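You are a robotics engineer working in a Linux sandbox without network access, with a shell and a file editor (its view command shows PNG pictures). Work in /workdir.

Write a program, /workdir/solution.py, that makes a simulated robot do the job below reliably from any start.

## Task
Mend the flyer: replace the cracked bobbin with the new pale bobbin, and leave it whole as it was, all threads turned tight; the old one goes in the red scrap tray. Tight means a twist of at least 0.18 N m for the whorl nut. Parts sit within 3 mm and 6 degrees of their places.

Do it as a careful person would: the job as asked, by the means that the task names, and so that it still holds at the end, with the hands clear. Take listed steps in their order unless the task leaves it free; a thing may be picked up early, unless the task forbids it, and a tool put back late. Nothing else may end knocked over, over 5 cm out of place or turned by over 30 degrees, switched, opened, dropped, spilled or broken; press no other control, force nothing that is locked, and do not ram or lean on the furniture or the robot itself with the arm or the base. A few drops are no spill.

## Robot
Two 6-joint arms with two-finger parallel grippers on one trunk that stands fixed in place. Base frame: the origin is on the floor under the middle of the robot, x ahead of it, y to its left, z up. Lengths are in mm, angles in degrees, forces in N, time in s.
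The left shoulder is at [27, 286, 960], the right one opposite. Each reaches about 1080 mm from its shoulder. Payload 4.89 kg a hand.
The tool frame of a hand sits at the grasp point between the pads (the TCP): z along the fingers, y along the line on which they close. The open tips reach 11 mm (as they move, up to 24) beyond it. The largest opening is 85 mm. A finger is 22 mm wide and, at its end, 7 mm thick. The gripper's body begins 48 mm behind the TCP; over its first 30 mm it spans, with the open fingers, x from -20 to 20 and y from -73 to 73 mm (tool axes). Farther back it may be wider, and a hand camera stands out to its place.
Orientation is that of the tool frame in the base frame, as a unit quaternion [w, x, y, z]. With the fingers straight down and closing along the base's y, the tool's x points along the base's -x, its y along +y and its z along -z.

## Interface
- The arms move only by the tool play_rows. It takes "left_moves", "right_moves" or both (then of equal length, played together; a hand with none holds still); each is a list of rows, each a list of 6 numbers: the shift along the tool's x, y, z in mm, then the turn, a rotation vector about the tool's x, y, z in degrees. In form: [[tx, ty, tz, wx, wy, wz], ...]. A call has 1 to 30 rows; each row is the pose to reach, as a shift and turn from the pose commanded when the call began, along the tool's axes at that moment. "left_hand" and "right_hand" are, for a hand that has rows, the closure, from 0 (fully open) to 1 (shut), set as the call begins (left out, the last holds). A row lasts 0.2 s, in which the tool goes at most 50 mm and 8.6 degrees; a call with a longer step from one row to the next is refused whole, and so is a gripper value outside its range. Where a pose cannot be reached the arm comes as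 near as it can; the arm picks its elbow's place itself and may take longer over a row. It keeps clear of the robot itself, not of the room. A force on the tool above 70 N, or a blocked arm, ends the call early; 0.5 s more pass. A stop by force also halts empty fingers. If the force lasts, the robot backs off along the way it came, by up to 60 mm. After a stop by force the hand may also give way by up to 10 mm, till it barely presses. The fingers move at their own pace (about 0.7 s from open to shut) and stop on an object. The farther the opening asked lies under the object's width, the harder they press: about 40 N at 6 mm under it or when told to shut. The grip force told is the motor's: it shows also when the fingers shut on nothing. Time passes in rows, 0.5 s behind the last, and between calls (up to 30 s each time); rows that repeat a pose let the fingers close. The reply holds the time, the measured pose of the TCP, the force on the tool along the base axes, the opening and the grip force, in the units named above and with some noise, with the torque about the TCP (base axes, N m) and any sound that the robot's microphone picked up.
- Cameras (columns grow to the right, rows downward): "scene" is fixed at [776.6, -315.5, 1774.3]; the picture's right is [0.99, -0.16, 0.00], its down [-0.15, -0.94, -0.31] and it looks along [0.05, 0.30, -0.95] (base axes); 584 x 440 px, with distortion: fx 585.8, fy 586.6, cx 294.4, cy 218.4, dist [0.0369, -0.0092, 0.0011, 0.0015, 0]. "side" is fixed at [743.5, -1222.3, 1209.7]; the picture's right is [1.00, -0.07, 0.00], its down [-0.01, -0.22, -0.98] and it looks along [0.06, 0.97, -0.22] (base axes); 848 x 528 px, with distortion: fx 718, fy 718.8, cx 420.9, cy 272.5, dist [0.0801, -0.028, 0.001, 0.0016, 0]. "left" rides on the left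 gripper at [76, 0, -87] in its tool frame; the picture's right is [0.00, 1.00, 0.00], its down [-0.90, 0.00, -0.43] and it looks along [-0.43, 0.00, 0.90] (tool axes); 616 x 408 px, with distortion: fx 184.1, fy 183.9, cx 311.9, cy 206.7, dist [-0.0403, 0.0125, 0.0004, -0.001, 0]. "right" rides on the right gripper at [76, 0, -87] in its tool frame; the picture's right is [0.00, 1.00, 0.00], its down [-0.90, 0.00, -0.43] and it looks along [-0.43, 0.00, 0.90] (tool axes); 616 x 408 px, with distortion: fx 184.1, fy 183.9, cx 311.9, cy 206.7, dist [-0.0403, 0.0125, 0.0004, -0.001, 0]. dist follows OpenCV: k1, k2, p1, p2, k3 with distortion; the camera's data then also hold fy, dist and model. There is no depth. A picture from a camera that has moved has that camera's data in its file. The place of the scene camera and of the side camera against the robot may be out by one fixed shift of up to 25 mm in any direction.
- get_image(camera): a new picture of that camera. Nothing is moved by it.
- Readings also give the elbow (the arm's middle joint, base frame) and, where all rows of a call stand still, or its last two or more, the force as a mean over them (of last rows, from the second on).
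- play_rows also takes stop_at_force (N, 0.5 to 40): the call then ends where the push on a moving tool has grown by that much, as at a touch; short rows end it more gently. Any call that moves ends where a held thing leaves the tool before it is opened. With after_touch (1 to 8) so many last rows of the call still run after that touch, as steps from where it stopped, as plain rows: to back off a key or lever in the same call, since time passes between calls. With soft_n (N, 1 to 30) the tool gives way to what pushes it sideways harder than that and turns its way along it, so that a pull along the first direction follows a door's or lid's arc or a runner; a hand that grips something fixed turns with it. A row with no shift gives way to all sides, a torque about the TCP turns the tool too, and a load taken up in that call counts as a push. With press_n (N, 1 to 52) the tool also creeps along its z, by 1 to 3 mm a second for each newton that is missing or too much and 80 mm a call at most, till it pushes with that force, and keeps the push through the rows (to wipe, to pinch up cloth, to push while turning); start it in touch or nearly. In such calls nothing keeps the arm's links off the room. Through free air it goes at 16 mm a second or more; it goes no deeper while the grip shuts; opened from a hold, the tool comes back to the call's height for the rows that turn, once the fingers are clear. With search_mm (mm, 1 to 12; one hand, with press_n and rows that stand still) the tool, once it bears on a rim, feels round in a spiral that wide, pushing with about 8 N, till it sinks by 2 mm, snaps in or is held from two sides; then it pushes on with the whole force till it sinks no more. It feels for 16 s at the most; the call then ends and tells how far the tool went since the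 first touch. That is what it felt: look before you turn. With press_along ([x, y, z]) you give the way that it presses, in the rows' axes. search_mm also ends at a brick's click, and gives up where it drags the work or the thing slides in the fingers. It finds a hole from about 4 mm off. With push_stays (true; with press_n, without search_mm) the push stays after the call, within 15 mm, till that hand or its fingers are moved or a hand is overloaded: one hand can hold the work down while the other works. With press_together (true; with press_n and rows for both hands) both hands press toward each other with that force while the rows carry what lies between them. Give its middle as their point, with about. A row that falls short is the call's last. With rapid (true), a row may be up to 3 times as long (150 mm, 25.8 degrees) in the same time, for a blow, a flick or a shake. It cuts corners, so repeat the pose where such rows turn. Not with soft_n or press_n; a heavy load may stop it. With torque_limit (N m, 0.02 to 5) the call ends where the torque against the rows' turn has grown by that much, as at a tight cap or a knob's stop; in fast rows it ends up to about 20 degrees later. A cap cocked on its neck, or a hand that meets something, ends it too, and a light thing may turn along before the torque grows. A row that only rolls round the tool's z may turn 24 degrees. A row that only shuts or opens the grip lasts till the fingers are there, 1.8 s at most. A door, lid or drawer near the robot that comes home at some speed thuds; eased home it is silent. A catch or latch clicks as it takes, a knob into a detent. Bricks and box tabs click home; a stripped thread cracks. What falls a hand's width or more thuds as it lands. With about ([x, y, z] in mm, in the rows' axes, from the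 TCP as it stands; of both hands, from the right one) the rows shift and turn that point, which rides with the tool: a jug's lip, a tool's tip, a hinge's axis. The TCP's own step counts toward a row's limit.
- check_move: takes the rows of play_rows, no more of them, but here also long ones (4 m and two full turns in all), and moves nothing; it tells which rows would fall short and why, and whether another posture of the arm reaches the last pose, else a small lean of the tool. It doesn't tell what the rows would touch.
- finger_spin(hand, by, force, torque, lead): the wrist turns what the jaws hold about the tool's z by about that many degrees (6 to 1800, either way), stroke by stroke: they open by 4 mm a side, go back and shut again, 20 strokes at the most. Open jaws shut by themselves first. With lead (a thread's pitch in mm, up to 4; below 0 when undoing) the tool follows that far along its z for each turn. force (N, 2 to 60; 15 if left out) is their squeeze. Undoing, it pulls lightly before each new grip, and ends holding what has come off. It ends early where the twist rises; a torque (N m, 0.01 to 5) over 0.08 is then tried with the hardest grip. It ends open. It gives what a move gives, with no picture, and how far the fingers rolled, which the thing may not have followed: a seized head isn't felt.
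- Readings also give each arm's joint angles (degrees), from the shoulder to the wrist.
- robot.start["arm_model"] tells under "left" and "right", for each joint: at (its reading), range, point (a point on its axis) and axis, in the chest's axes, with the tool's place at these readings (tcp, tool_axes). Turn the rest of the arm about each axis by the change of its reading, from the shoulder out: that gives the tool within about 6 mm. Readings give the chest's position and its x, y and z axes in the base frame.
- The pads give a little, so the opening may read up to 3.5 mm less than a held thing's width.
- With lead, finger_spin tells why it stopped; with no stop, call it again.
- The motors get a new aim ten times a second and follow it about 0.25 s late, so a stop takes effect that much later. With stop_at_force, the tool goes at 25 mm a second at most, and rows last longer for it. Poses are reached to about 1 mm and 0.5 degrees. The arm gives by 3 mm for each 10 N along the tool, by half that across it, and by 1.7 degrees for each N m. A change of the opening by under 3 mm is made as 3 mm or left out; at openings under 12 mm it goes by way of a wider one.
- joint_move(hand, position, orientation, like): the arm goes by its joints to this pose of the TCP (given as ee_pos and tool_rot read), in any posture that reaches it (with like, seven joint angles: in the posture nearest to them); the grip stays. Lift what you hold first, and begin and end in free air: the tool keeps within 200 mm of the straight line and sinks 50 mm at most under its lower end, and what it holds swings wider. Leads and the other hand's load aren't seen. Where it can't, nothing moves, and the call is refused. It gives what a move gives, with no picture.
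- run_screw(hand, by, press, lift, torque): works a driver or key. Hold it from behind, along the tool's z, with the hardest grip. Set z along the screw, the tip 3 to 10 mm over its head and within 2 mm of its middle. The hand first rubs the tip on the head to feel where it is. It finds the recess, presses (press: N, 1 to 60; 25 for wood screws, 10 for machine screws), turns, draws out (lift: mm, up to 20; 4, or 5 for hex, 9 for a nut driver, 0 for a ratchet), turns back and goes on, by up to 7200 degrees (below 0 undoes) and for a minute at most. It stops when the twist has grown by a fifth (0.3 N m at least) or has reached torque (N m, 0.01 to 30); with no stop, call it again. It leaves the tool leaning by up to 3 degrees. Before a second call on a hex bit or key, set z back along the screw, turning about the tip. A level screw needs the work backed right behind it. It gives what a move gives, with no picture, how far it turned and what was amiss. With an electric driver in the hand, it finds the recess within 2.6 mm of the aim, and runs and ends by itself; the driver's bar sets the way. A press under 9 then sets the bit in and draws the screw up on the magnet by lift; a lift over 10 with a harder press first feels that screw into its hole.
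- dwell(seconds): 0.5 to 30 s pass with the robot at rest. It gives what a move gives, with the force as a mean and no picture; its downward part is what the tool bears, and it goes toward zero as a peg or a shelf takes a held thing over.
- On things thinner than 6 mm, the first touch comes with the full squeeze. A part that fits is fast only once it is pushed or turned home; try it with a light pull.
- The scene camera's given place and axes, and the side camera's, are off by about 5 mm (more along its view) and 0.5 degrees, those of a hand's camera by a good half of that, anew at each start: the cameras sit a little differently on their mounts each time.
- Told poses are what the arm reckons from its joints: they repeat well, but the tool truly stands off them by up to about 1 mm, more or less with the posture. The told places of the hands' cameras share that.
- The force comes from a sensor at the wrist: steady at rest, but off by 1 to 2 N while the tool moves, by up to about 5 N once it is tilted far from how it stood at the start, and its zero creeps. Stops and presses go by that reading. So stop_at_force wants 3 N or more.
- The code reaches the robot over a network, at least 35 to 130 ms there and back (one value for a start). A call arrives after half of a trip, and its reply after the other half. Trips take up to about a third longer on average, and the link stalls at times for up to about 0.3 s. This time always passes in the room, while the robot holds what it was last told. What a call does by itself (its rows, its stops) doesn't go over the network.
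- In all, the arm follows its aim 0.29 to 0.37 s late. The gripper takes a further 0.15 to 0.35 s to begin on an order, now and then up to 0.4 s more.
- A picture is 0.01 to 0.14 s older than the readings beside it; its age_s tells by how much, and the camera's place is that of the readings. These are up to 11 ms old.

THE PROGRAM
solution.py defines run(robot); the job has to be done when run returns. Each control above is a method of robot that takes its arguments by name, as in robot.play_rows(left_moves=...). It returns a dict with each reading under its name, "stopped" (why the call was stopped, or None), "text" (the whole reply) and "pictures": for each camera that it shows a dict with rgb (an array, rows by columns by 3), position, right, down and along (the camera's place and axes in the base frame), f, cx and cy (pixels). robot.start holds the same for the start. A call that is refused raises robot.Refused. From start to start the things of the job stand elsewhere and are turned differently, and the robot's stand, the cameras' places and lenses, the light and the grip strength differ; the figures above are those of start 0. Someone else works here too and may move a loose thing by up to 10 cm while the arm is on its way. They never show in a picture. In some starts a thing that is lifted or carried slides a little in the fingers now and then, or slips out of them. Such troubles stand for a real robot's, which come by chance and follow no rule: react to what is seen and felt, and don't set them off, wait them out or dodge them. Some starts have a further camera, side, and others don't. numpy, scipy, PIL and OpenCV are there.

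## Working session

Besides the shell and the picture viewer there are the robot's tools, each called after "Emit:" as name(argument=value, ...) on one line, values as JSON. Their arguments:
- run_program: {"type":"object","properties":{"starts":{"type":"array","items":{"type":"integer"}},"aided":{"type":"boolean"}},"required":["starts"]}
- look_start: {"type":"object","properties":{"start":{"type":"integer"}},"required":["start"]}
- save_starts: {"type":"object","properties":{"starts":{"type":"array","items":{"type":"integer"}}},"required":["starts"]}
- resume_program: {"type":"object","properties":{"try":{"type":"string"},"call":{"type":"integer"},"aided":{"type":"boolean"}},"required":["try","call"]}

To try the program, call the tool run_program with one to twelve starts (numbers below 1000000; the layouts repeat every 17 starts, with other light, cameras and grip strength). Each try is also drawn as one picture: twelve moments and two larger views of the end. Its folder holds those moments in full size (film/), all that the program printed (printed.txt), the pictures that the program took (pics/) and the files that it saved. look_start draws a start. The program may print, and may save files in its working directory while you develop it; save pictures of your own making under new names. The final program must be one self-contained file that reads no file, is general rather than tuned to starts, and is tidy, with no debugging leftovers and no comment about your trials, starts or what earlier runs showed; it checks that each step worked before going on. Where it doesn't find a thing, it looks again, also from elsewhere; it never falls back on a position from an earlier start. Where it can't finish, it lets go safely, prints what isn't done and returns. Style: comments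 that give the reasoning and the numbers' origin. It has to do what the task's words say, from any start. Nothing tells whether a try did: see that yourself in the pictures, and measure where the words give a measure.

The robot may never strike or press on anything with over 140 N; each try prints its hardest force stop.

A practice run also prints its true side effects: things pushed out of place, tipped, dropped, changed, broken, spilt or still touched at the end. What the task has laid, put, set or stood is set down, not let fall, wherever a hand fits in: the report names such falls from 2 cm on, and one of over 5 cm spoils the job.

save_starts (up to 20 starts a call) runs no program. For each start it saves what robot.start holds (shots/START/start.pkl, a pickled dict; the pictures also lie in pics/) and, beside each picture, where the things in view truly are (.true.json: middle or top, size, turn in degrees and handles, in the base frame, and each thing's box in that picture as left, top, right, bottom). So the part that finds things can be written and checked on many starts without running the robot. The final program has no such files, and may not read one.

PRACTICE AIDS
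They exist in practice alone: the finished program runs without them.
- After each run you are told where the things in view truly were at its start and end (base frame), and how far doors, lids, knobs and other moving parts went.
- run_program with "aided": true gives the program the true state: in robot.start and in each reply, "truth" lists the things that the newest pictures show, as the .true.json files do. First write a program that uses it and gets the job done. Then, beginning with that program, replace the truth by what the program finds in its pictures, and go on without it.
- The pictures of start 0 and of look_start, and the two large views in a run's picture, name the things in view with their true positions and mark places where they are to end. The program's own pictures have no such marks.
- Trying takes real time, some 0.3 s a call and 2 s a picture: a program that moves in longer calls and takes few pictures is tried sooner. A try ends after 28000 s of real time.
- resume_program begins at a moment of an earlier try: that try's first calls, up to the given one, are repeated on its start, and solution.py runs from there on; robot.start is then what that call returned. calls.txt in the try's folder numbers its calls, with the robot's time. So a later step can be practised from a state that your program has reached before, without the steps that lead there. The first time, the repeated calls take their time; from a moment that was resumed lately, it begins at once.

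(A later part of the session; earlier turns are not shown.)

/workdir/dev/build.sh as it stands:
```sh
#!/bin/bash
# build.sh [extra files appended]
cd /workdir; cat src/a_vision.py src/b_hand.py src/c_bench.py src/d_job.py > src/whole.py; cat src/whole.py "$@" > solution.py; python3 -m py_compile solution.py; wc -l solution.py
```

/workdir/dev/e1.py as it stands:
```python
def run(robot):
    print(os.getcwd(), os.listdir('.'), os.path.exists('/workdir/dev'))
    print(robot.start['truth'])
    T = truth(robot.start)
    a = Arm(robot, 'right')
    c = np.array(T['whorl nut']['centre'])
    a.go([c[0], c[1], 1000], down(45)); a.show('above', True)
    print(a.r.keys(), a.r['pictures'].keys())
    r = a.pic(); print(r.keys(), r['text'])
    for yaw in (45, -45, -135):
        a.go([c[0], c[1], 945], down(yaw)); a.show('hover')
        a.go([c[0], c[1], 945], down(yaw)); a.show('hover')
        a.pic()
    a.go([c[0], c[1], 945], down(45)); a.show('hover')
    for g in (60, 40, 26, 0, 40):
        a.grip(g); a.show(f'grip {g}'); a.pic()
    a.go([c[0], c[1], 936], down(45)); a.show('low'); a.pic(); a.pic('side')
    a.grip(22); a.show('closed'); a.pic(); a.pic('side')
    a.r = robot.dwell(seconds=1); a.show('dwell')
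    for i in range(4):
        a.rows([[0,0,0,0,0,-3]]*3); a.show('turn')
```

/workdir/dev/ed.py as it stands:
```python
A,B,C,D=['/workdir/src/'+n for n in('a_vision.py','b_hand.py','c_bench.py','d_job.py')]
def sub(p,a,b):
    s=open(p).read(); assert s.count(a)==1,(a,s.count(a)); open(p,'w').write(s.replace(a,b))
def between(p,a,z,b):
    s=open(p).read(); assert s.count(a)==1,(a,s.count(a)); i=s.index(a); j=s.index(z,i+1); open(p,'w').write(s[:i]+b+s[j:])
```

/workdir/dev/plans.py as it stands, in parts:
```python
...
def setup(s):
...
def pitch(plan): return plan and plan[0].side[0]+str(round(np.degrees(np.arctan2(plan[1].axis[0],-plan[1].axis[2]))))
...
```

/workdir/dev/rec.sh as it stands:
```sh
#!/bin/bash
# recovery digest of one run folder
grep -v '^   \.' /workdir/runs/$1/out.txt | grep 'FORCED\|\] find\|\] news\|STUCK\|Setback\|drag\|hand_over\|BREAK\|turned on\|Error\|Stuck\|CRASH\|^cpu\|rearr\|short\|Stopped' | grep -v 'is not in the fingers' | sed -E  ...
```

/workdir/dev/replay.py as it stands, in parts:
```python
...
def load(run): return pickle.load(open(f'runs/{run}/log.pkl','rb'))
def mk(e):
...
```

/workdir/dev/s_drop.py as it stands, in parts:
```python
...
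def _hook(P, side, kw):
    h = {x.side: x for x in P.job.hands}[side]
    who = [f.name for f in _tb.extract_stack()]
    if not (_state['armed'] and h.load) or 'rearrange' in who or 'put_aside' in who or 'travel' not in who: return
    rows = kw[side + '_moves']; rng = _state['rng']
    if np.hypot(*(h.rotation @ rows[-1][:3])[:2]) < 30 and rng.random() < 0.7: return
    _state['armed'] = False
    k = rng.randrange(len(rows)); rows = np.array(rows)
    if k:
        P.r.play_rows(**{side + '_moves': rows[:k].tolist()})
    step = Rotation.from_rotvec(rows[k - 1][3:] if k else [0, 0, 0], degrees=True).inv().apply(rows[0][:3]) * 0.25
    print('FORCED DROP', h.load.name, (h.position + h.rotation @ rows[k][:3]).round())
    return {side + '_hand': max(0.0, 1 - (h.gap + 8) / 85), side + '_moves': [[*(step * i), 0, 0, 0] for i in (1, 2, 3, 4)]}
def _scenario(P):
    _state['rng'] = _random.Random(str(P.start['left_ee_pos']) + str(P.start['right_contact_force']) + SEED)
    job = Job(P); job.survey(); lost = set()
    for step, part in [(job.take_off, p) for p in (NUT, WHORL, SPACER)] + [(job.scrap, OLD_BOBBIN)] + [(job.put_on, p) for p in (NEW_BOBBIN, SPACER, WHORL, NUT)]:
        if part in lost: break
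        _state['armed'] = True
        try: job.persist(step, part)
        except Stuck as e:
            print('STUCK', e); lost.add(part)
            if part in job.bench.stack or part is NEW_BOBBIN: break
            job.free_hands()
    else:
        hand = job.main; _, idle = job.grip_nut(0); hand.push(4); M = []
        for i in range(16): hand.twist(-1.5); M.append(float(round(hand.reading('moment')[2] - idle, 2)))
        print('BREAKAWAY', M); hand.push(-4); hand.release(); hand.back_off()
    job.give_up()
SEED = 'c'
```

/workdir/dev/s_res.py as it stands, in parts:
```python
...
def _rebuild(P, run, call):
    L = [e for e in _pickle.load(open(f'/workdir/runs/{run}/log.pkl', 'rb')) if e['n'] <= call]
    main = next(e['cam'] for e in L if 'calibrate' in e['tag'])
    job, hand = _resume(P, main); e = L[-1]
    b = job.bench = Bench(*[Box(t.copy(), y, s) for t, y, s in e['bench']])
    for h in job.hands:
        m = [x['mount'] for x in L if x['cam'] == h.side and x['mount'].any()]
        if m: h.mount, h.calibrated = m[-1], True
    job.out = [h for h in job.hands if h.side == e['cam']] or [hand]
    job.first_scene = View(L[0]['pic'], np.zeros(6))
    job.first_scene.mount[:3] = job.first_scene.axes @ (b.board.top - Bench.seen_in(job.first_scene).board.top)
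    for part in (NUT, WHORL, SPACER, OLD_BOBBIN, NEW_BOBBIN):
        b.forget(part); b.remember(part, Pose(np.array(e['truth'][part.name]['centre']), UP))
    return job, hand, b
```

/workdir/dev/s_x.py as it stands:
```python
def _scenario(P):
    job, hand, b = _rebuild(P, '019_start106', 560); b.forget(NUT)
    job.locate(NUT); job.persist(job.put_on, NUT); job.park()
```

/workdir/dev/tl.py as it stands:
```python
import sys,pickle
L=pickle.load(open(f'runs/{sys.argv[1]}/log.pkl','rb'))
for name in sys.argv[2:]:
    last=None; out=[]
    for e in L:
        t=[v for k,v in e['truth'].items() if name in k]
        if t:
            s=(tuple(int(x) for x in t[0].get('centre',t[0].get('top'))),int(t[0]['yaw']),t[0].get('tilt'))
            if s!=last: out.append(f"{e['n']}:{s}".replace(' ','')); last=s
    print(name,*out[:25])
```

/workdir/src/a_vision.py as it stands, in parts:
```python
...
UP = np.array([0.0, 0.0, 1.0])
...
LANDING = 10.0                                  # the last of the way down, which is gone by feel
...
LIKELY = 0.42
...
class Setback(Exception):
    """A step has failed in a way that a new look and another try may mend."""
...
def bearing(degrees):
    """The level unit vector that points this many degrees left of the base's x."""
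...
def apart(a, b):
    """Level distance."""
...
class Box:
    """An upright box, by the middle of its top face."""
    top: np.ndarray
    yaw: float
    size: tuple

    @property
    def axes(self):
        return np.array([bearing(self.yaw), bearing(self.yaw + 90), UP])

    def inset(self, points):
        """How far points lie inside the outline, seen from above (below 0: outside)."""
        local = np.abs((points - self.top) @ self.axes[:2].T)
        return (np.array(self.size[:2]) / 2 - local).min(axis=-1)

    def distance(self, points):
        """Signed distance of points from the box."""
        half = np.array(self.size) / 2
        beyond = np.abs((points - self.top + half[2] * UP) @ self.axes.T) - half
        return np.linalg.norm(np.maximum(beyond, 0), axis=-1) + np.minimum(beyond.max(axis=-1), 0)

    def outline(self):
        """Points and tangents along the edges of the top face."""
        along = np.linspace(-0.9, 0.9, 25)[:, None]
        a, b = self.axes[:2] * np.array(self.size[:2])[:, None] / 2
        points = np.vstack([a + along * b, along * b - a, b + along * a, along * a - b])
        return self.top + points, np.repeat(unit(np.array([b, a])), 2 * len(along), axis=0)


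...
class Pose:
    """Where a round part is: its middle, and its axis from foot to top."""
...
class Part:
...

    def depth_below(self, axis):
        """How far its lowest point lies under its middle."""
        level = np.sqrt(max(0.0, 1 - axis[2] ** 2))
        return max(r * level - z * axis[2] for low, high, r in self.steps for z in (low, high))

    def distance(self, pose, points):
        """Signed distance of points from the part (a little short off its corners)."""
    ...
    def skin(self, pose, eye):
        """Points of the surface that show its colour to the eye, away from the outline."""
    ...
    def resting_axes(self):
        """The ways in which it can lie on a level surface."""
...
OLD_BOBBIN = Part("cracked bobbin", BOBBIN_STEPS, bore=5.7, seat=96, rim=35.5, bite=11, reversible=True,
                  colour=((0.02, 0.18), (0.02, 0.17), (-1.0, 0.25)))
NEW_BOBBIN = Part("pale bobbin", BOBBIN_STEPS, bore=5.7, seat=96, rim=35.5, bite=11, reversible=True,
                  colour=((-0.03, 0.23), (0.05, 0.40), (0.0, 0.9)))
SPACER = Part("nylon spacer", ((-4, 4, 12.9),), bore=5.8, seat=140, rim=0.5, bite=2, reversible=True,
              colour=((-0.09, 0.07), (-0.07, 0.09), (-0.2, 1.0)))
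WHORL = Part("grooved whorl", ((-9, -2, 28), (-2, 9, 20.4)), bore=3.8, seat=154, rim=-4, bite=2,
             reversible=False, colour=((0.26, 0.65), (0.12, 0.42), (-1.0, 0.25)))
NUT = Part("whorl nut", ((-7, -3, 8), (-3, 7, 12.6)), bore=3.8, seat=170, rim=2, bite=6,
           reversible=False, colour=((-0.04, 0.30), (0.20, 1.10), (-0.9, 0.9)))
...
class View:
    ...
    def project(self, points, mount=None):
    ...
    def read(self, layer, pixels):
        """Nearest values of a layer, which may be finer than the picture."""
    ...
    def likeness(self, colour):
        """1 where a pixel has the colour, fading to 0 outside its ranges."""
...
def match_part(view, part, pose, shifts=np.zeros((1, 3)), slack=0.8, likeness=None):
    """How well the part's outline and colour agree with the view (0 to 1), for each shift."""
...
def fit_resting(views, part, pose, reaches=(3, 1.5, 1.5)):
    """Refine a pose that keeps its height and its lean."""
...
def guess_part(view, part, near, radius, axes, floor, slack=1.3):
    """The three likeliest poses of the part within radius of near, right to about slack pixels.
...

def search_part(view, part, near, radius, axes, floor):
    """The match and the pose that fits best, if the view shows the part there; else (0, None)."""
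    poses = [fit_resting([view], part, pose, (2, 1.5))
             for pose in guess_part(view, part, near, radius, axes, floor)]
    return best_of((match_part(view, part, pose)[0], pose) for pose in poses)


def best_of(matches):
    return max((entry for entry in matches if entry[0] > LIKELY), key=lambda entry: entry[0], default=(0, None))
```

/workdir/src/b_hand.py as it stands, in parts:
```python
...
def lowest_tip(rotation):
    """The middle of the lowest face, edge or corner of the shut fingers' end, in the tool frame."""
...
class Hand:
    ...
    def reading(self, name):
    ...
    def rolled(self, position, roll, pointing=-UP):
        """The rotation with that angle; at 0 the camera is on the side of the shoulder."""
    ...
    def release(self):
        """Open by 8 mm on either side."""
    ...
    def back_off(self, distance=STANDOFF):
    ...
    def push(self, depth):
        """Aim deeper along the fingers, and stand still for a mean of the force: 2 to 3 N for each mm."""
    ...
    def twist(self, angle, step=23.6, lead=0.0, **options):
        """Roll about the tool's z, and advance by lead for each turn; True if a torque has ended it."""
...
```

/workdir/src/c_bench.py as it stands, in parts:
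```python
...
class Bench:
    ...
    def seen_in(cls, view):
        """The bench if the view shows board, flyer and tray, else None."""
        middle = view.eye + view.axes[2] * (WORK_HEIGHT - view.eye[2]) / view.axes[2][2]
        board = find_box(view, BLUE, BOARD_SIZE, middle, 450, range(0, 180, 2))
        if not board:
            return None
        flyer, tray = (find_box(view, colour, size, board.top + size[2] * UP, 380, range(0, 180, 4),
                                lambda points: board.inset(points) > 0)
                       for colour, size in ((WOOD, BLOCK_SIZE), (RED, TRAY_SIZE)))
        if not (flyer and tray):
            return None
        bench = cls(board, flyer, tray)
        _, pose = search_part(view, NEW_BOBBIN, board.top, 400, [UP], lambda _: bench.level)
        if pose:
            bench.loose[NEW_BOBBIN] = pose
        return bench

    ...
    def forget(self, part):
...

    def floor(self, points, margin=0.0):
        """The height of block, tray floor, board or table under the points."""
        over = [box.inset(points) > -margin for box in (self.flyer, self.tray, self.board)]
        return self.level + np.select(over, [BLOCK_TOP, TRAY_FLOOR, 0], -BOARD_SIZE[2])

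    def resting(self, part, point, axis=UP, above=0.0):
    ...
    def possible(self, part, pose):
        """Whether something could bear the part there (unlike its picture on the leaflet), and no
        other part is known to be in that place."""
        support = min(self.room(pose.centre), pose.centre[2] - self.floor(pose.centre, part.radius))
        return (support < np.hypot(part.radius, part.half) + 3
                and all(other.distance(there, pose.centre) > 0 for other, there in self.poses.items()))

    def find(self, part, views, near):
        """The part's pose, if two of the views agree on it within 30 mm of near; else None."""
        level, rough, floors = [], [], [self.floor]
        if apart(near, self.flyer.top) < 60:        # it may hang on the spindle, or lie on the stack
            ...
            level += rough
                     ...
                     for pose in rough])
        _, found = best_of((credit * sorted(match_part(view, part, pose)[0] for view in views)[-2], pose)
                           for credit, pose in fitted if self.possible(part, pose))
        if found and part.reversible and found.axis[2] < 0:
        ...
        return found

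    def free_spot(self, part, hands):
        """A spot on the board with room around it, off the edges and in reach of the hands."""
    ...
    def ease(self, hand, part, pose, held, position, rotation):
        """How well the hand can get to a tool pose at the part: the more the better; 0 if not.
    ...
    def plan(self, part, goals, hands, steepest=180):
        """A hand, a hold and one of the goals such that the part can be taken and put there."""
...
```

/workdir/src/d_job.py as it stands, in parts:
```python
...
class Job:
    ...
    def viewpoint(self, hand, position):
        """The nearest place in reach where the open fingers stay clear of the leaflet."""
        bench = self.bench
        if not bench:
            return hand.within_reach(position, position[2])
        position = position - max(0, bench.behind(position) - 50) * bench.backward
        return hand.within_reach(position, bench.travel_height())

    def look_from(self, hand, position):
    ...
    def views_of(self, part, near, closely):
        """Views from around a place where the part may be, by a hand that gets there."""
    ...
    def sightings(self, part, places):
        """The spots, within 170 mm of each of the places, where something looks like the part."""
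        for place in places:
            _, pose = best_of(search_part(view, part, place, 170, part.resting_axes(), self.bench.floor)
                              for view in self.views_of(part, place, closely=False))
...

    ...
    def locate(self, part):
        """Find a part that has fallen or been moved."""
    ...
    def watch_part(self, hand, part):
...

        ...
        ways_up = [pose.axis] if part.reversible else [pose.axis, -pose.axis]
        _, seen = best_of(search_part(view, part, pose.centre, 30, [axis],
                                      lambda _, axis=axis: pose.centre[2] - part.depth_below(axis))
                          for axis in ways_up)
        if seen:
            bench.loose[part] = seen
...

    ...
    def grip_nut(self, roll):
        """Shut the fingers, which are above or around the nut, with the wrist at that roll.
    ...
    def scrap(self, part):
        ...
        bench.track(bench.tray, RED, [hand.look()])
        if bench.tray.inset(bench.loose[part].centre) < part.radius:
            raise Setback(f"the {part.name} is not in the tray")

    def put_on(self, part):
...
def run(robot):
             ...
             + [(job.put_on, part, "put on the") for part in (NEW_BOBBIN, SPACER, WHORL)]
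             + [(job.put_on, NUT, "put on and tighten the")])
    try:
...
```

```bash
cd /workdir && head -20 runs/019_start106/out.txt | cut -c1-150; ls runs/019_start106/pics | head -4
```

```text
   . 1 t1.7 r move<travel<park n5 p[419.2, -469.6, 1179.8] F[0.1, -0.2, -0.3] M-0.01 gap85.1/0.0 j0.1 
   . 2 t5.0 l move<travel<park n13 p[419.9, 470.2, 1180.4] F[0.3, -0.3, -0.1] M0.0 gap85.1/0.0 j-0.2 
   . 4 t11.8 r move<travel<look_from n8 p[451.5, -151.5, 1182.1] F[0.1, 0.0, -0.3] M0.01 gap85.1/0.0 j-0.2 
[5-5 t11.8] free_spot[None,[right]] -> [ 393.12 -219.77  748.  ] 
   . 6 t18.7 r move<travel<survey n5 p[392.1, -219.5, 985.0] F[0.5, 0.4, 0.2] M0.0 gap0.0/33.0 j-0.2 
   . 7 t20.5 r move<travel<survey n5 p[392.8, -219.8, 801.8] F[0.0, 0.2, -0.3] M0.02 gap0.0/33.0 j0.2 
   . 8 t24.6 r move<feel<survey n20 p[392.9, -219.7, 772.0] F[0.0, 0.4, -0.1] M0.02 gap0.0/33.0 j0.2 stopped in row 18 (right hand): the force on the 
   . 9 t26.2 r move<travel<look_from n5 p[392.8, -220.3, 984.8] F[0.3, 0.3, -0.1] M-0.01 gap0.0/32.7 j0.1 
   . 10 t28.4 r move<travel<look_from n7 p[465.2, -477.9, 1048.6] F[0.2, 0.0, -0.1] M0.0 gap85.1/0.0 j-0.1 
[11-11 t28.4] track[Box([ 462.8 -482.8  776.2],49.8)] -> True 
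   . 12 t32.6 r move<travel<look_around n16 p[462.8, -482.6, 984.8] F[0.5, 0.2, 0.7] M0.01 gap85.1/0.1 j-135.2 
   . 13 t33.4 r move<travel<look_around n1 p[462.8, -482.4, 955.7] F[0.1, 0.4, 0.8] M0.0 gap85.1/0.0 j-134.6 
   . 15 t35.0 r <genexpr><twist<look_around n4 p[462.9, -482.5, 956.0] F[0.5, 0.3, 0.2] M-0.01 gap85.1/0.0 j-44.4 
   . 17 t36.5 r <genexpr><twist<look_around n4 p[463.0, -482.5, 955.2] F[0.6, 0.4, 0.4] M0.01 gap85.1/0.1 j45.5 
   . 19 t38.1 r <genexpr><twist<look_around n4 p[463.0, -482.7, 955.5] F[0.3, 0.7, 0.3] M0.0 gap85.1/0.1 j135.4 
[20-20 t38.1] track[Box([ 437.6 -444.6  748.2],89.6)] -> True 
[8-20 t38.1] calibrate[right] -> None mount [ 0.49  0.29 -4.91 -0.22  0.26  0.  ] Box([ 463.7 -481.   776.2],50.0) Box([ 437.6 -444.6  748.2],89.6) tr
[20-20 t38.1] free_spot[whorl nut,[right]] -> [ 392.63 -219.6   748.2 ] truth [464.0, -481.0, 918.0] 0
[20-20 t38.1] plan[whorl nut,1,[right],60] -> [right,Hold([ 0.   0.  19.6],[ 0.  0. -1.],25.2,8),Pose([ 392.6 -219.6  765.2],[0. 0. 1.])] truth [464.0
   . 21 t43.2 r move<travel<pick n1 p[462.7, -482.8, 985.5] F[0.2, 0.0, -0.3] M0.0 gap85.1/0.0 j135.1 
000_left.json
000_left.png
000_right.json
000_right.png
```

```bash
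cd /workdir && python3 -c "
import sys; sys.path[:0]=['dev']
from replay import *
L=load('019_start106'); print([(e['n'],e['tag']) for e in L[:4]])
cv2.imwrite('/tmp/a.png',np.hstack([L[0]['pic']['rgb'][:408],L[1]['pic']['rgb']])[:,:,::-1])"
```

```text
[(3, 'scene<wide_views<survey'), (5, 'look_from<wide_views<survey'), (11, 'look_from<calibrate<survey'), (14, 'look_around<calibrate<survey')]
```

View /tmp/a.png

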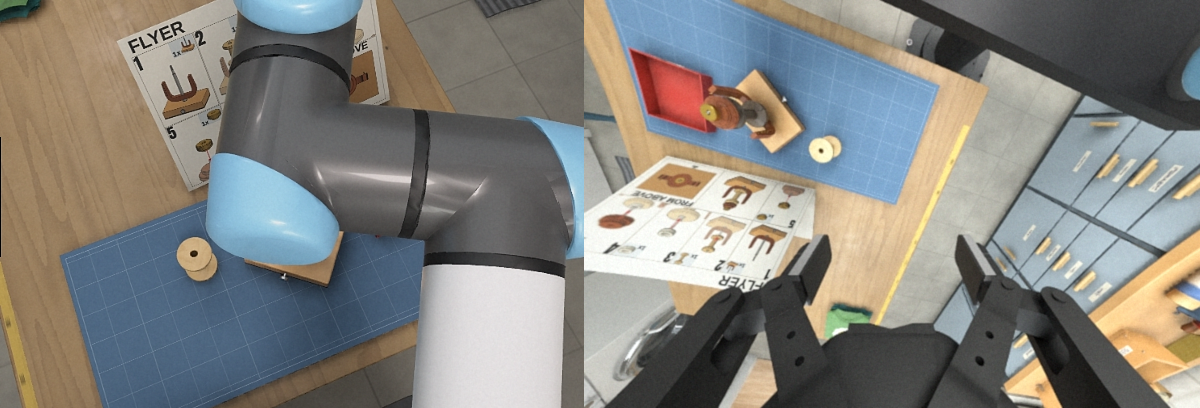

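```bash
cd /workdir && sed -i 's/Bench.seen_in(job.first_scene).board.top/(Bench.seen_in(job.first_scene) or b).board.top/' dev/s_res.py && dev/build.sh dev/harness.py dev/s_res.py dev/s_x.py
```

```text
1672 solution.py
```

Emit:
resume_program(try="019_start106", call=566, aided=true)

```text
start 106: the program ran to its end; ended at 1474 s after 167 calls; force stops 0; side effects: none; picture: runs/023_start106/film.png
truly, at the start (base frame, mm): spinning flyer middle [459.0, -477.0, 836.0], turned -130.0 degrees; pale bobbin middle [494.0, -318.0, 788.0], turned 117.0 degrees; nylon spacer middle [464.0, -481.0, 888.0], turned -130.0 degrees; grooved whorl middle [464.0, -481.0, 902.0], turned -130.0 degrees; whorl nut middle [464.0, -481.0, 918.0], turned -130.0 degrees; cracked bobbin middle [464.0, -481.0, 844.0], turned -130.0 degrees; red scrap tray top [486.0, -684.0, 752.0], turned 180.0 degrees; scrap tray middle [486.0, -684.0, 763.0], turned -90.0 degrees; flyer leaflet middle [745.0, -546.0, 873.0], turned -86.0 degrees; blue work board middle [438.0, -443.0, 744.0], turned -90.0 degrees
truly, at the end (base frame, mm): spinning flyer middle [459.0, -476.0, 836.0], turned -131.0 degrees; pale bobbin middle [465.0, -480.0, 844.0], turned -24.0 degrees; nylon spacer middle [465.0, -479.0, 888.0], turned -135.0 degrees; grooved whorl middle [464.0, -479.0, 902.0], turned -141.0 degrees; whorl nut middle [464.0, -480.0, 918.0], turned 46.0 degrees; cracked bobbin middle [484.0, -298.0, 788.0], turned -98.0 degrees; red scrap tray top [486.0, -684.0, 752.0], turned 180.0 degrees; blue work board middle [438.0, -443.0, 744.0], turned -90.0 degrees
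```

```bash
cd /workdir && r=$(ls runs | tail -1); dev/rec.sh $r; grep 'drag_clear' runs/$r/out.txt | grep -v travel | cut -c1-150 | head -12
```

```text
[9-9] find[nut,[ 455.2 -443.2 985.8]] -> [ 467.6 -433.9 785.2],[0. 0. 1.]) truth [468, -434, 785] 180
[13-20] drag_clear[nut] -> None truth [397, -371, 755] 180
[30-30] find[nut,[ 467.26 -433.89 785.2 ]] -> None truth [397, -371, 755] 180
[52-52] find[nut,[ 397.2 -371.07 755.2 ]] -> [ 397.1 -370.8 755.2],[ 0. 0. -1.]) truth [397, -371, 755] 180
[13-52] rearrange[nut] -> None truth [397, -371, 755] 180
[61-71] hand_over[right] -> left 
[52-81] rearrange[nut] -> None truth [378, -205, 755] 0
The nut is turned on with 0.38 N m.
cpu 152 calls 167 pics 29 clock 1474.4
   . 17 t1134.8 r move<feel<drag_clear n20 p[465.8, -421.1, 820.3] F[-0.4, 2.6, 1.3] M0.0 gap0.0/31.4 j-87.4 
   . 18 t1136.5 r move<feel<drag_clear n6 p[465.7, -425.2, 816.5] F[-0.3, 2.7, 1.7] M-0.01 gap0.0/31.2 j-88.3 stopped in row 6 (right hand): the force
   . 19 t1140.8 r drag_clear<rearrange<fetch n18 p[440.0, -400.4, 814.3] F[-2.4, 3.4, 5.6] M-0.08 gap0.0/31.1 j-82.9 
   . 20 t1142.2 r move<back_off<drag_clear n4 p[440.1, -368.4, 846.2] F[-0.3, 1.9, 0.5] M-0.02 gap0.0/30.6 j-77.0 
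[13-20 t1142.2] drag_clear[whorl nut] -> None truth [397.0, -371.0, 755.0] 180
```

```bash
cd /workdir && grep -v '^   \.' runs/019_start106/out.txt | awk '/FORCED DROP cracked/{f=1} /FORCED DROP nylon/{f=0} f' | grep -v 'track\|free_spot\|locate\|NOTE' | cut -c1-260 | sed 's/  */ /g; s/\.0\b//g'; python3 dev/tl.py 019_start106 cracked pale
```

```text
FORCED DROP cracked bobbin [ 485. -682. 1030.]
Setback: the cracked bobbin is not in the fingers.
[252-252 t478.4] find[cracked bobbin,[],[ 484.4 -682.1 1030.4]] -> Pose([ 504.5 -718.5 787.5],[-0.03 -1. 0.05]) truth [505, -721, 785] 99
[252-252 t478.4] find[cracked bobbin,[],[ 504.51 -718.47 787.54]] -> Pose([ 504.9 -721.5 784.3],[-0.05 -0.99 0.15]) truth [505, -721, 785] 99
[255-255 t502.2] plan[cracked bobbin,1,[right,left],60] -> [right,Hold([30.7 0. 26.4],[-0.87 0. -0.5 ],56,8),Pose([ 484.7 -682.5 802.2],[0. 0. 1.])] truth [505, -721, 785] 99
[257-258 t505.9] watch_part[right,cracked bobbin] -> True truth [505, -721, 785] 99
[255-263 t513.8] pick[right,cracked bobbin,Hold([30.7 0. 26.4],[-0.87 0. -0.5 ],56,8)] -> True truth [504, -738, 826] 99 held Hold([31.7 -0.3 27. ],[-0.87 0. -0.5 ],56,8) at [ 504.1 -738.2 825.5]
[270-271 t529] watch_part[right,cracked bobbin] -> True truth [484, -683, 792] 180
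[263-271 t529] set_down[right,Pose([ 484.7 -682.5 802.2],[0. 0. 1.])] -> None 
[272-272 t529] plan[pale bobbin,1,[right],30] -> [right,Hold([ 0. 0. 44.2],[ 0. 0. -1.],56,8),Pose([ 464.4 -480. 844.2],[0. 0. 1.])] truth [494, -318, 788] 0
[275-276 t534.9] watch_part[right,pale bobbin] -> True truth [494, -318, 788] 0
[272-281 t543] pick[right,pale bobbin,Hold([ 0. 0. 44.2],[ 0. 0. -1.],56,8)] -> True truth [494, -318, 833] 0 held Hold([ 0.3 -0. 44.4],[-0. 0. -1.],56,8) at [ 493.7 -317.9 833.5]
FORCED DROP pale bobbin [ 479. -399. 1030.]
Setback: the pale bobbin is not in the fingers.
[292-292 t556.8] find[pale bobbin,[],[ 480.4 -398.1 1030. ]] -> None truth [519, -318, 775] 90
[295-295 t571.8] news[pale bobbin] -> [[ 441.63 -784.6 788.2 ],[ 517.63 -662.6 792.2 ],[ 285.63 -788.6 788.2 ],[ 511.63 -320.6 788.2 ],[ 417.63 -508.6 818.2 ],[ 565.63 -892.6 780.2 ],[ 801.63 -606.6 780.2 ],[ 751.63 -466.6 780.2 ],[ 651.63 -746
[304-304 t581.5] find[pale bobbin,[],[ 441.63 -784.6 788.2 ]] -> None truth [519, -318, 775] 90
[315-315 t607.4] find[pale bobbin,[],[ 517.63 -662.6 792.2 ]] -> Pose([ 480.4 -696. 794.3],[0.09 0.35 0.93]) truth [519, -318, 775] 90
[315-315 t607.4] find[pale bobbin,[],[ 480.41 -696.03 794.26]] -> Pose([ 499.3 -695.4 797.1],[-0.4 0.33 0.86]) truth [519, -318, 775] 90
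[315-315 t607.4] plan[pale bobbin,1,[right,left]] -> [right,Hold([-17.7 0. 39.4],[ 0.5 0. -0.87],56,8),Pose([ 497.6 -294.6 798.2],[0. 0. 1.])] truth [519, -318, 775] 90
[318-319 t633.6] watch_part[right,pale bobbin] -> True truth [519, -318, 775] 90
[315-324 t641.5] pick[right,pale bobbin,Hold([-17.7 0. 39.4],[ 0.5 0. -0.87],56,8)] -> True truth [519, -318, 775] 90 held Hold([-16.8 -0.6 39.9],[ 0.5 0.02 -0.87],56,8) at [ 497.2 -695. 841.4]
[342-342 t667.3] find[pale bobbin,[],[ 496.92 -294.06 788.2 ]] -> Pose([ 519.4 -318. 776.2],[0.55 0.83 0. ]) truth [519, -318, 775] 90
[342-342 t667.3] find[pale bobbin,[],[ 519.39 -318.02 776.2 ]] -> Pose([ 519.4 -318. 776.2],[0.55 0.83 0. ]) truth [519, -318, 775] 90
[331-342 t667.3] watch_part[right,pale bobbin] -> False truth [519, -318, 775] 90
Setback: the pale bobbin has not stayed where it was put.
[353-353 t702.6] find[pale bobbin,[],[ 519.41 -317.99 776.2 ]] -> Pose([ 519.4 -317.7 776.2],[0.55 0.83 0. ]) truth [519, -318, 775] 90
[353-353 t702.6] plan[pale bobbin,1,[right,left]] -> [right,Hold([30.7 0. 26.4],[-0.87 0. -0.5 ],56,8),Pose([ 497.6 -294.6 798.2],[0. 0. 1.])] truth [519, -318, 775] 90
[357-358 t723.6] watch_part[right,pale bobbin] -> True truth [519, -318, 775] 90
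[353-363 t731.4] pick[right,pale bobbin,Hold([30.7 0. 26.4],[-0.87 0. -0.5 ],56,8)] -> True truth [531, -300, 813] 90 held Hold([30.6 -0.4 26.4],[-0.87 0.01 -0.5 ],56,8) at [ 531.8 -299.3 814.8]
Setback: something is in the way of the pale bobbin.
[387-387 t771.2] find[pale bobbin,[],[ 437.79 -279.51 788.2 ]] -> Pose([ 435.8 -282.8 788.2],[0. 0. 1.]) truth [436, -283, 788] 0
[375-390 t792.6] watch_part[right,pale bobbin] -> True truth [436, -283, 788] 0
[368-390 t792.6] set_down[right,Pose([ 437.6 -279.6 798.2],[0. 0. 1.])] -> None 
[401-401 t807] find[pale bobbin,[],[ 435.84 -282.76 788.2 ]] -> Pose([ 436. -282.8 788.2],[0. 0. 1.]) truth [436, -283, 788] 0
[401-401 t807] plan[pale bobbin,1,[right],30] -> [right,Hold([ 0. 0. 44.2],[ 0. 0. -1.],56,8),Pose([ 464. -480.4 844.2],[0. 0. 1.])] truth [436, -283, 788] 0
[404-405 t826.6] watch_part[right,pale bobbin] -> True truth [436, -283, 788] 0
[401-410 t834.3] pick[right,pale bobbin,Hold([ 0. 0. 44.2],[ 0. 0. -1.],56,8)] -> True truth [435, -283, 832] 0 held Hold([ 0.7 -0.3 44.6],[ 0. 0.01 -1. ],56,8) at [ 435. -282.6 832.2]
[414-415 t838.5] follow_slide[right] -> [-0.5 -0.28 1. ] truth [465, -480, 972] 0 held Hold([ 0.7 -0.3 44.6],[ 0. 0.01 -1. ],56,8) at [ 464.2 -480. 972.3]
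[410-422 t851.8] slide_on[right,96] -> None 
[432-432 t861] plan[nylon spacer,1,[right],30] -> [right,Hold([ 0. 0. 22.1],[ 0. 0. -1.],25.8,8),Pose([ 464.2 -480.2 888.2],[0. 0. 1.])] truth [513, -189, 752] 0
[436-437 t870.6] watch_part[right,nylon spacer] -> True truth [513, -189, 752] 0
[432-442 t878.3] pick[right,nylon spacer,Hold([ 0. 0. 22.1],[ 0. 0. -1.],25.8,8)] -> True truth [513, -189, 797] 0 held Hold([-0.3 -0.2 22.7],[-0. 0.01 -1. ],25.8,8) at [ 513.7 -189.2 796.7]
cracked 3:((464,-481,844),-130,0) 246:((505,-721,785),24,99) 271:((484,-683,792),-152,180) 323:((484,-683,792),-146,180) 332:((456,-304,788),-87,180) 376:((488,-300,788),-98,180) 413:((483,-298,788),-98,180)
pale 3:((494,-318,788),117,0) 286:((519,-318,775),146,90) 362:((519,-318,775),147,90) 376:((436,-283,788),-53,0) 413:((465,-481,986),-23,1) 415:((465,-480,972),-23,0) 416:((464,-480,972),-23,0) 426:((464,-481,844),-23,0)
```

```bash
cd /workdir && cat > /tmp/t.py <<'EOF'
import sys; sys.path[:0]=['dev']
from replay import *
import glob
R={OLD_BOBBIN:[],NEW_BOBBIN:[]}
for d in sorted(glob.glob('runs/01[679]_*')):
    L=load(d[5:]); k={OLD_BOBBIN:0,NEW_BOBBIN:0}
    for e in L:
        if e['p'] is None: continue
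        for part in R:
            t=e['truth'].get(part.name)
            if not t or t['tilt'] not in (0,180) or t['centre'][2]>795 or apart(t['centre'],e['p'])>70 or k[part]>7: continue
            v=mk(e); p=fit_resting([v],part,Pose(np.array(t['centre']),UP)); px=v.project(part.skin(p,v.eye))
            if v.read(v.open,px).mean()<.8: continue
            k[part]+=1; R[part].append([*np.median(v.read(v.tint,px),0),*[v.read(v.likeness(q.colour),px).mean() for q in R],(v.read(v.image,px)[:,1]>245).mean(),int(d.split('start')[1])])
for part,a in R.items():
    a=np.array(a); print(part.name,len(a)); print(np.percentile(a[:,:6],[0,2,10,50,90,98,100],axis=0).T)
    i=3 if part is OLD_BOBBIN else 4; m=a[:,i]-a[:,7-i]; print(a[np.argsort(m)[:6]])
EOF
python3 /tmp/t.py
```

```text
cracked bobbin 66
[[ 0.05  0.05  0.08  0.1   0.17  0.27  0.29]
 [ 0.05  0.07  0.09  0.13  0.16  0.18  0.19]
 [-0.83 -0.81 -0.64 -0.14  0.01  0.1   0.13]
 [ 0.15  0.24  0.49  1.    1.    1.    1.  ]
 [ 0.    0.    0.28  0.54  0.89  0.97  0.98]
 [ 0.    0.    0.    0.    0.    0.    0.  ]]
[[  0.17   0.19  -0.14   0.56   0.56   0.    20.  ]
 [  0.18   0.19  -0.14   0.56   0.56   0.    20.  ]
 [  0.08   0.07   0.01   0.44   0.43   0.    19.  ]
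 [  0.08   0.08   0.03   1.     0.98   0.    29.  ]
 [  0.11   0.14   0.03   1.     0.97   0.    29.  ]
 [  0.11   0.13   0.13   0.99   0.96   0.   109.  ]]
pale bobbin 123
[[-0.    0.01  0.04  0.14  0.17  0.19  0.2 ]
 [ 0.09  0.17  0.23  0.29  0.34  0.36  0.36]
 [-0.37 -0.14  0.14  0.43  0.54  0.73  0.76]
 [ 0.    0.    0.    0.01  0.14  0.48  0.78]
 [ 0.13  0.52  0.97  1.    1.    1.    1.  ]
 [ 0.    0.    0.    0.    0.09  0.95  1.  ]]
[[  0.19   0.34  -0.37   0.     0.13   0.   107.  ]
 [  0.02   0.09   0.36   0.78   1.     1.   105.  ]
 [  0.02   0.15   0.37   0.64   1.     1.   105.  ]
 [  0.2    0.35  -0.18   0.     0.41   0.   106.  ]
 [  0.03   0.16   0.4    0.58   1.     1.   105.  ]
 [  0.14   0.28  -0.14   0.14   0.61   0.1  105.  ]]
```

```bash
cd /workdir && cat > /tmp/e.py <<'EOF'
import sys; sys.path.insert(0,'/workdir/dev')
from ed import *
between(A,'def search_part(view','def best_of','''def search_part(view, part, near, radius, axes, floor):
    """The likeliest poses of a part that rests on the floor, refined, each as (match, pose)."""
    poses = [fit_resting([view], part, pose, (2, 1.5))
             for pose in guess_part(view, part, near, radius, axes, floor)]
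    return [(match_part(view, part, pose)[0], pose) for pose in poses]


''')
s=open(A).read(); i=s.index('def best_of')
open(A,'w').write(s[:i]+'''def best_of(matches):
    """The pose with the best match, if that is good enough; else None."""
    match, pose = max(matches, key=lambda entry: entry[0], default=(0, None))
    return pose if match > LIKELY else None
''')
sub(C,'_, pose = search_part(view, NEW_BOBBIN, board.top, 400, [UP], lambda _: bench.level)','pose = best_of(search_part(view, NEW_BOBBIN, board.top, 400, [UP], lambda _: bench.level))')
sub(C,'''        _, found = best_of((credit * sorted(match_part(view, part, pose)[0] for view in views)[-2], pose)
                           for credit''','''        found = best_of((credit * sorted(match_part(view, part, pose)[0] for view in views)[-2], pose)
                        for credit''')
sub(C,'''        return (support < np.hypot(part.radius, part.half) + 3
                and all(other.distance(there, pose.centre) > 0 for other, there in self.poses.items()))
''','''        # Even two bobbins that lie flange to barrel keep their middles 0.7 diameters apart.
        taken = any(other.distance(there, pose.centre) < 0
                    or np.linalg.norm(there.centre - pose.centre) < 0.7 * (part.least + other.least)
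                    for other, there in self.poses.items())
        return support < np.hypot(part.radius, part.half) + 3 and not taken
''')
sub(A,'''    def depth_below(self''','''    @property
    def least(self):
        """Half of its smallest extent."""
        return min(self.half, self.radius)

    def depth_below(self''')
between(D,'''        for place in places:
            _, pose = best_of''','''            if pose:
                yield pose.centre''','''        bench = self.bench
        for place in places:
            pose = best_of((match, pose) for view in self.views_of(part, place, closely=False)
                           for match, pose in search_part(view, part, place, 170, part.resting_axes(), bench.floor)
                           if bench.possible(part, pose))
''')
sub(D,'''        _, seen = best_of(search_part(view, part, pose.centre, 30, [axis],
                                      lambda _, axis=axis: pose.centre[2] - part.depth_below(axis))
                          for axis in ways_up)
''','''        seen = best_of(entry for axis in ways_up for entry in search_part(
            view, part, pose.centre, 30, [axis], lambda _, axis=axis: pose.centre[2] - part.depth_below(axis)))
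''')
sub(D,'''        if bench.tray.inset(bench.loose[part].centre) < part.radius:
            raise Setback(f"the {part.name} is not in the tray")
''','''        if not bench.in_tray(part):
            raise Setback(f"the {part.name} is not in the tray")

    def check_scrap(self, part):
        """Take a last look into the tray, as someone else works here too."""
        self.locate(part)
        if not self.bench.in_tray(part):
            self.scrap(part)
''')
sub(C,'''    def floor(self, points''','''    def in_tray(self, part):
        return self.tray.inset(self.poses[part].centre) > part.radius

    def floor(self, points''')
sub(D,'''             + [(job.put_on, NUT, "put on and tighten the")])''','''             + [(job.put_on, NUT, "put on and tighten the"), (job.check_scrap, OLD_BOBBIN, "check on the")])''')
sub('/workdir/dev/s_drop.py',"WHORL, NUT)]:","WHORL, NUT)] + [(job.check_scrap, OLD_BOBBIN)]:")
sub('/workdir/dev/s_drop.py',"""    else:
        hand = job.main; _, idle = job.grip_nut(0); hand.push(4); M = []
        for i in range(16): hand.twist(-1.5); M.append(float(round(hand.reading('moment')[2] - idle, 2)))
        print('BREAKAWAY', M); hand.push(-4); hand.release(); hand.back_off()
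""","")
EOF
python3 /tmp/e.py; dev/build.sh; cat > dev/t_map.py <<'EOF'
import sys; sys.path[:0]=['dev']
from t_barrel import *
s=int(sys.argv[1]); job,b=setup(s)
def drag_ok(part):
    pose=b.loose[part]; column = pose.centre + np.outer(np.arange(50), UP); top = column[part.distance(pose, column) <= 0][-1]
    for lean, hand in product(np.radians([0, 15, 30, 45]), job.hands):
        for angle,roll in product(range(0,360,30) if lean else [0],range(-150,151,30)):
            R=hand.rolled(top,roll,np.sin(lean) * bearing(angle) - np.cos(lean) * UP)
            if b.ease(hand,part,pose,None,top-R@lowest_tip(R),R)>0: return True
for part,axis,off in ((NUT,UP,[NUT]),(NUT,-UP,[NUT]),(WHORL,UP,[WHORL]),(SPACER,UP,[SPACER])):
    for p in off: b.forget(p)
    print(part.name,axis[2],flush=True)
    for ac in (-75,-48,-36,-24,24,36,48,75) if part is not WHORL else (-90,-48,-38,38,48,90):
        row=[]
        for al in (-50,0,25,70):
            c=b.flyer.top+np.array([al,ac,0])@b.flyer.axes; b.loose[part]=b.resting(part,c,axis)
            spot=b.free_spot(part,job.hands); p=b.plan(part,[b.resting(part,spot,axis,LANDING)],job.hands)
            row.append(f'{pitch(p)}/{p[1].clearance}' if p else 'drag' if drag_ok(part) else '--'); b.forget(part)
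        print('  ',ac,*[x.ljust(8) for x in row],flush=True)
EOF
(python3 dev/t_map.py 0 > /tmp/m0 & python3 dev/t_map.py 5 > /tmp/m1; wait); paste /tmp/m0 /tmp/m1
```

```text
1584 solution.py
Still running in the background as job /tmp/bash_jobs.1000/ba9aa8927732 (pid 32216).
```

```bash
paste /tmp/m0 /tmp/m1
```

```text
whorl nut 1.0	whorl nut 1.0
   -75 r0/8     r0/8     r0/8     r0/8    	   -75 l0/8     l0/8     l0/8     l0/8    
   -48 r-10/8   r-20/8   r-10/8   r0/8    	   -48 l-10/8   l-20/8   l-10/8   l0/8    
   -36 r-10/8   r-20/8   r-20/8   r0/8    	   -36 l-10/8   l-20/8   l-20/8   l0/8    
   -24 r-20/8   r60/8    --       r0/8    	   -24 l-10/8   l-60/8   --       l-10/8  
   24 r-10/4   --       --       r0/8    	   24 l-20/8   --       --       --      
   36 r-10/8   l-20/8   drag     r0/8    	   36 l-10/8   --       --       --      
   48 r-10/8   l-20/8   l-20/8   r0/8    	   48 l-10/8   drag     --       --      
   75 r0/8     l0/8     drag     r10/8   	   75 l0/8     drag     --       --      
whorl nut -1.0	whorl nut -1.0
   -75 r-180/8  r-180/8  r-180/8  r-180/8 	   -75 l-180/8  l-180/8  l-180/8  l-180/8 
   -48 r170/8   r160/8   r160/8   r-180/8 	   -48 l170/8   l160/8   l160/8   l-180/8 
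   -36 drag     drag     drag     r-180/8 	   -36 drag     drag     drag     l-180/8 
   -24 drag     --       --       r-180/8 	   -24 drag     --       --       drag    
   24 drag     --       --       r-180/8 	   24 --       --       --       --      
   36 drag     --       drag     r-180/8 	   36 drag     --       --       --      
   48 l170/8   drag     drag     r-180/8 	   48 l170/8   drag     --       --      
   75 r-180/8  l-180/8  drag     drag    	   75 drag     drag     --       --      
grooved whorl 1.0	grooved whorl 1.0
   -90 r0/8     r0/8     r0/8     r0/8    	   -90 l0/8     l0/8     l0/8     l0/8    
   -48 r-10/8   r-20/8   r-10/8   r0/8    	   -48 l-10/8   l-20/8   l-10/8   l0/8    
   -38 r-10/8   --       drag     r0/8    	   -38 l-10/8   --       drag     l0/8    
   38 r-10/8   --       drag     r0/8    	   38 l-10/8   --       drag     drag    
   48 r-10/8   drag     drag     r0/8    	   48 l-10/8   drag     drag     drag    
   90 r10/8    l0/8     drag     drag    	   90 l10/8    drag     drag     --      
nylon spacer 1.0	nylon spacer 1.0
   -75 r0/8     r0/8     r0/8     r0/8    	   -75 l0/8     l0/8     l0/8     l0/8    
   -48 r-10/8   r-20/8   r-10/8   r0/8    	   -48 l-10/8   l-20/8   l-10/8   l0/8    
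   -36 r-10/8   drag     drag     r0/8    	   -36 l-10/8   drag     drag     l0/8    
   -24 drag     --       --       r0/8    	   -24 drag     --       drag     l-10/8  
```

```bash
kill -- -$(cat /tmp/bash_jobs.1000/ba9aa8927732/pid); cd /workdir && sed -i "s/^SEED = .*/SEED = 'd'/; s/rng.random() < 0.7/rng.random() < 0.5/" dev/s_drop.py && cat > dev/sum.sh <<'EOF'
#!/bin/bash
for d in /workdir/runs/$1*; do echo "== ${d##*/}: $(grep -v '^   \.\|^\[\|^STOP\|heard: thud' $d/out.txt | cut -c1-${2:-110} | sed 's/The flyer is mended.*/OK/; s/The whorl nut is turned on with//; s/Setback: //' | tr '\n' '|' | sed -E 's/FORCED DROP[^|]*\|the [a-z ]* is not in the fingers.\|/D /g' | cut -c1-900) taps $(grep -c 'move<slide_on<put_on' $d/out.txt)"; done
EOF
dev/build.sh dev/harness.py dev/s_drop.py
```

```text
1689 solution.py
```

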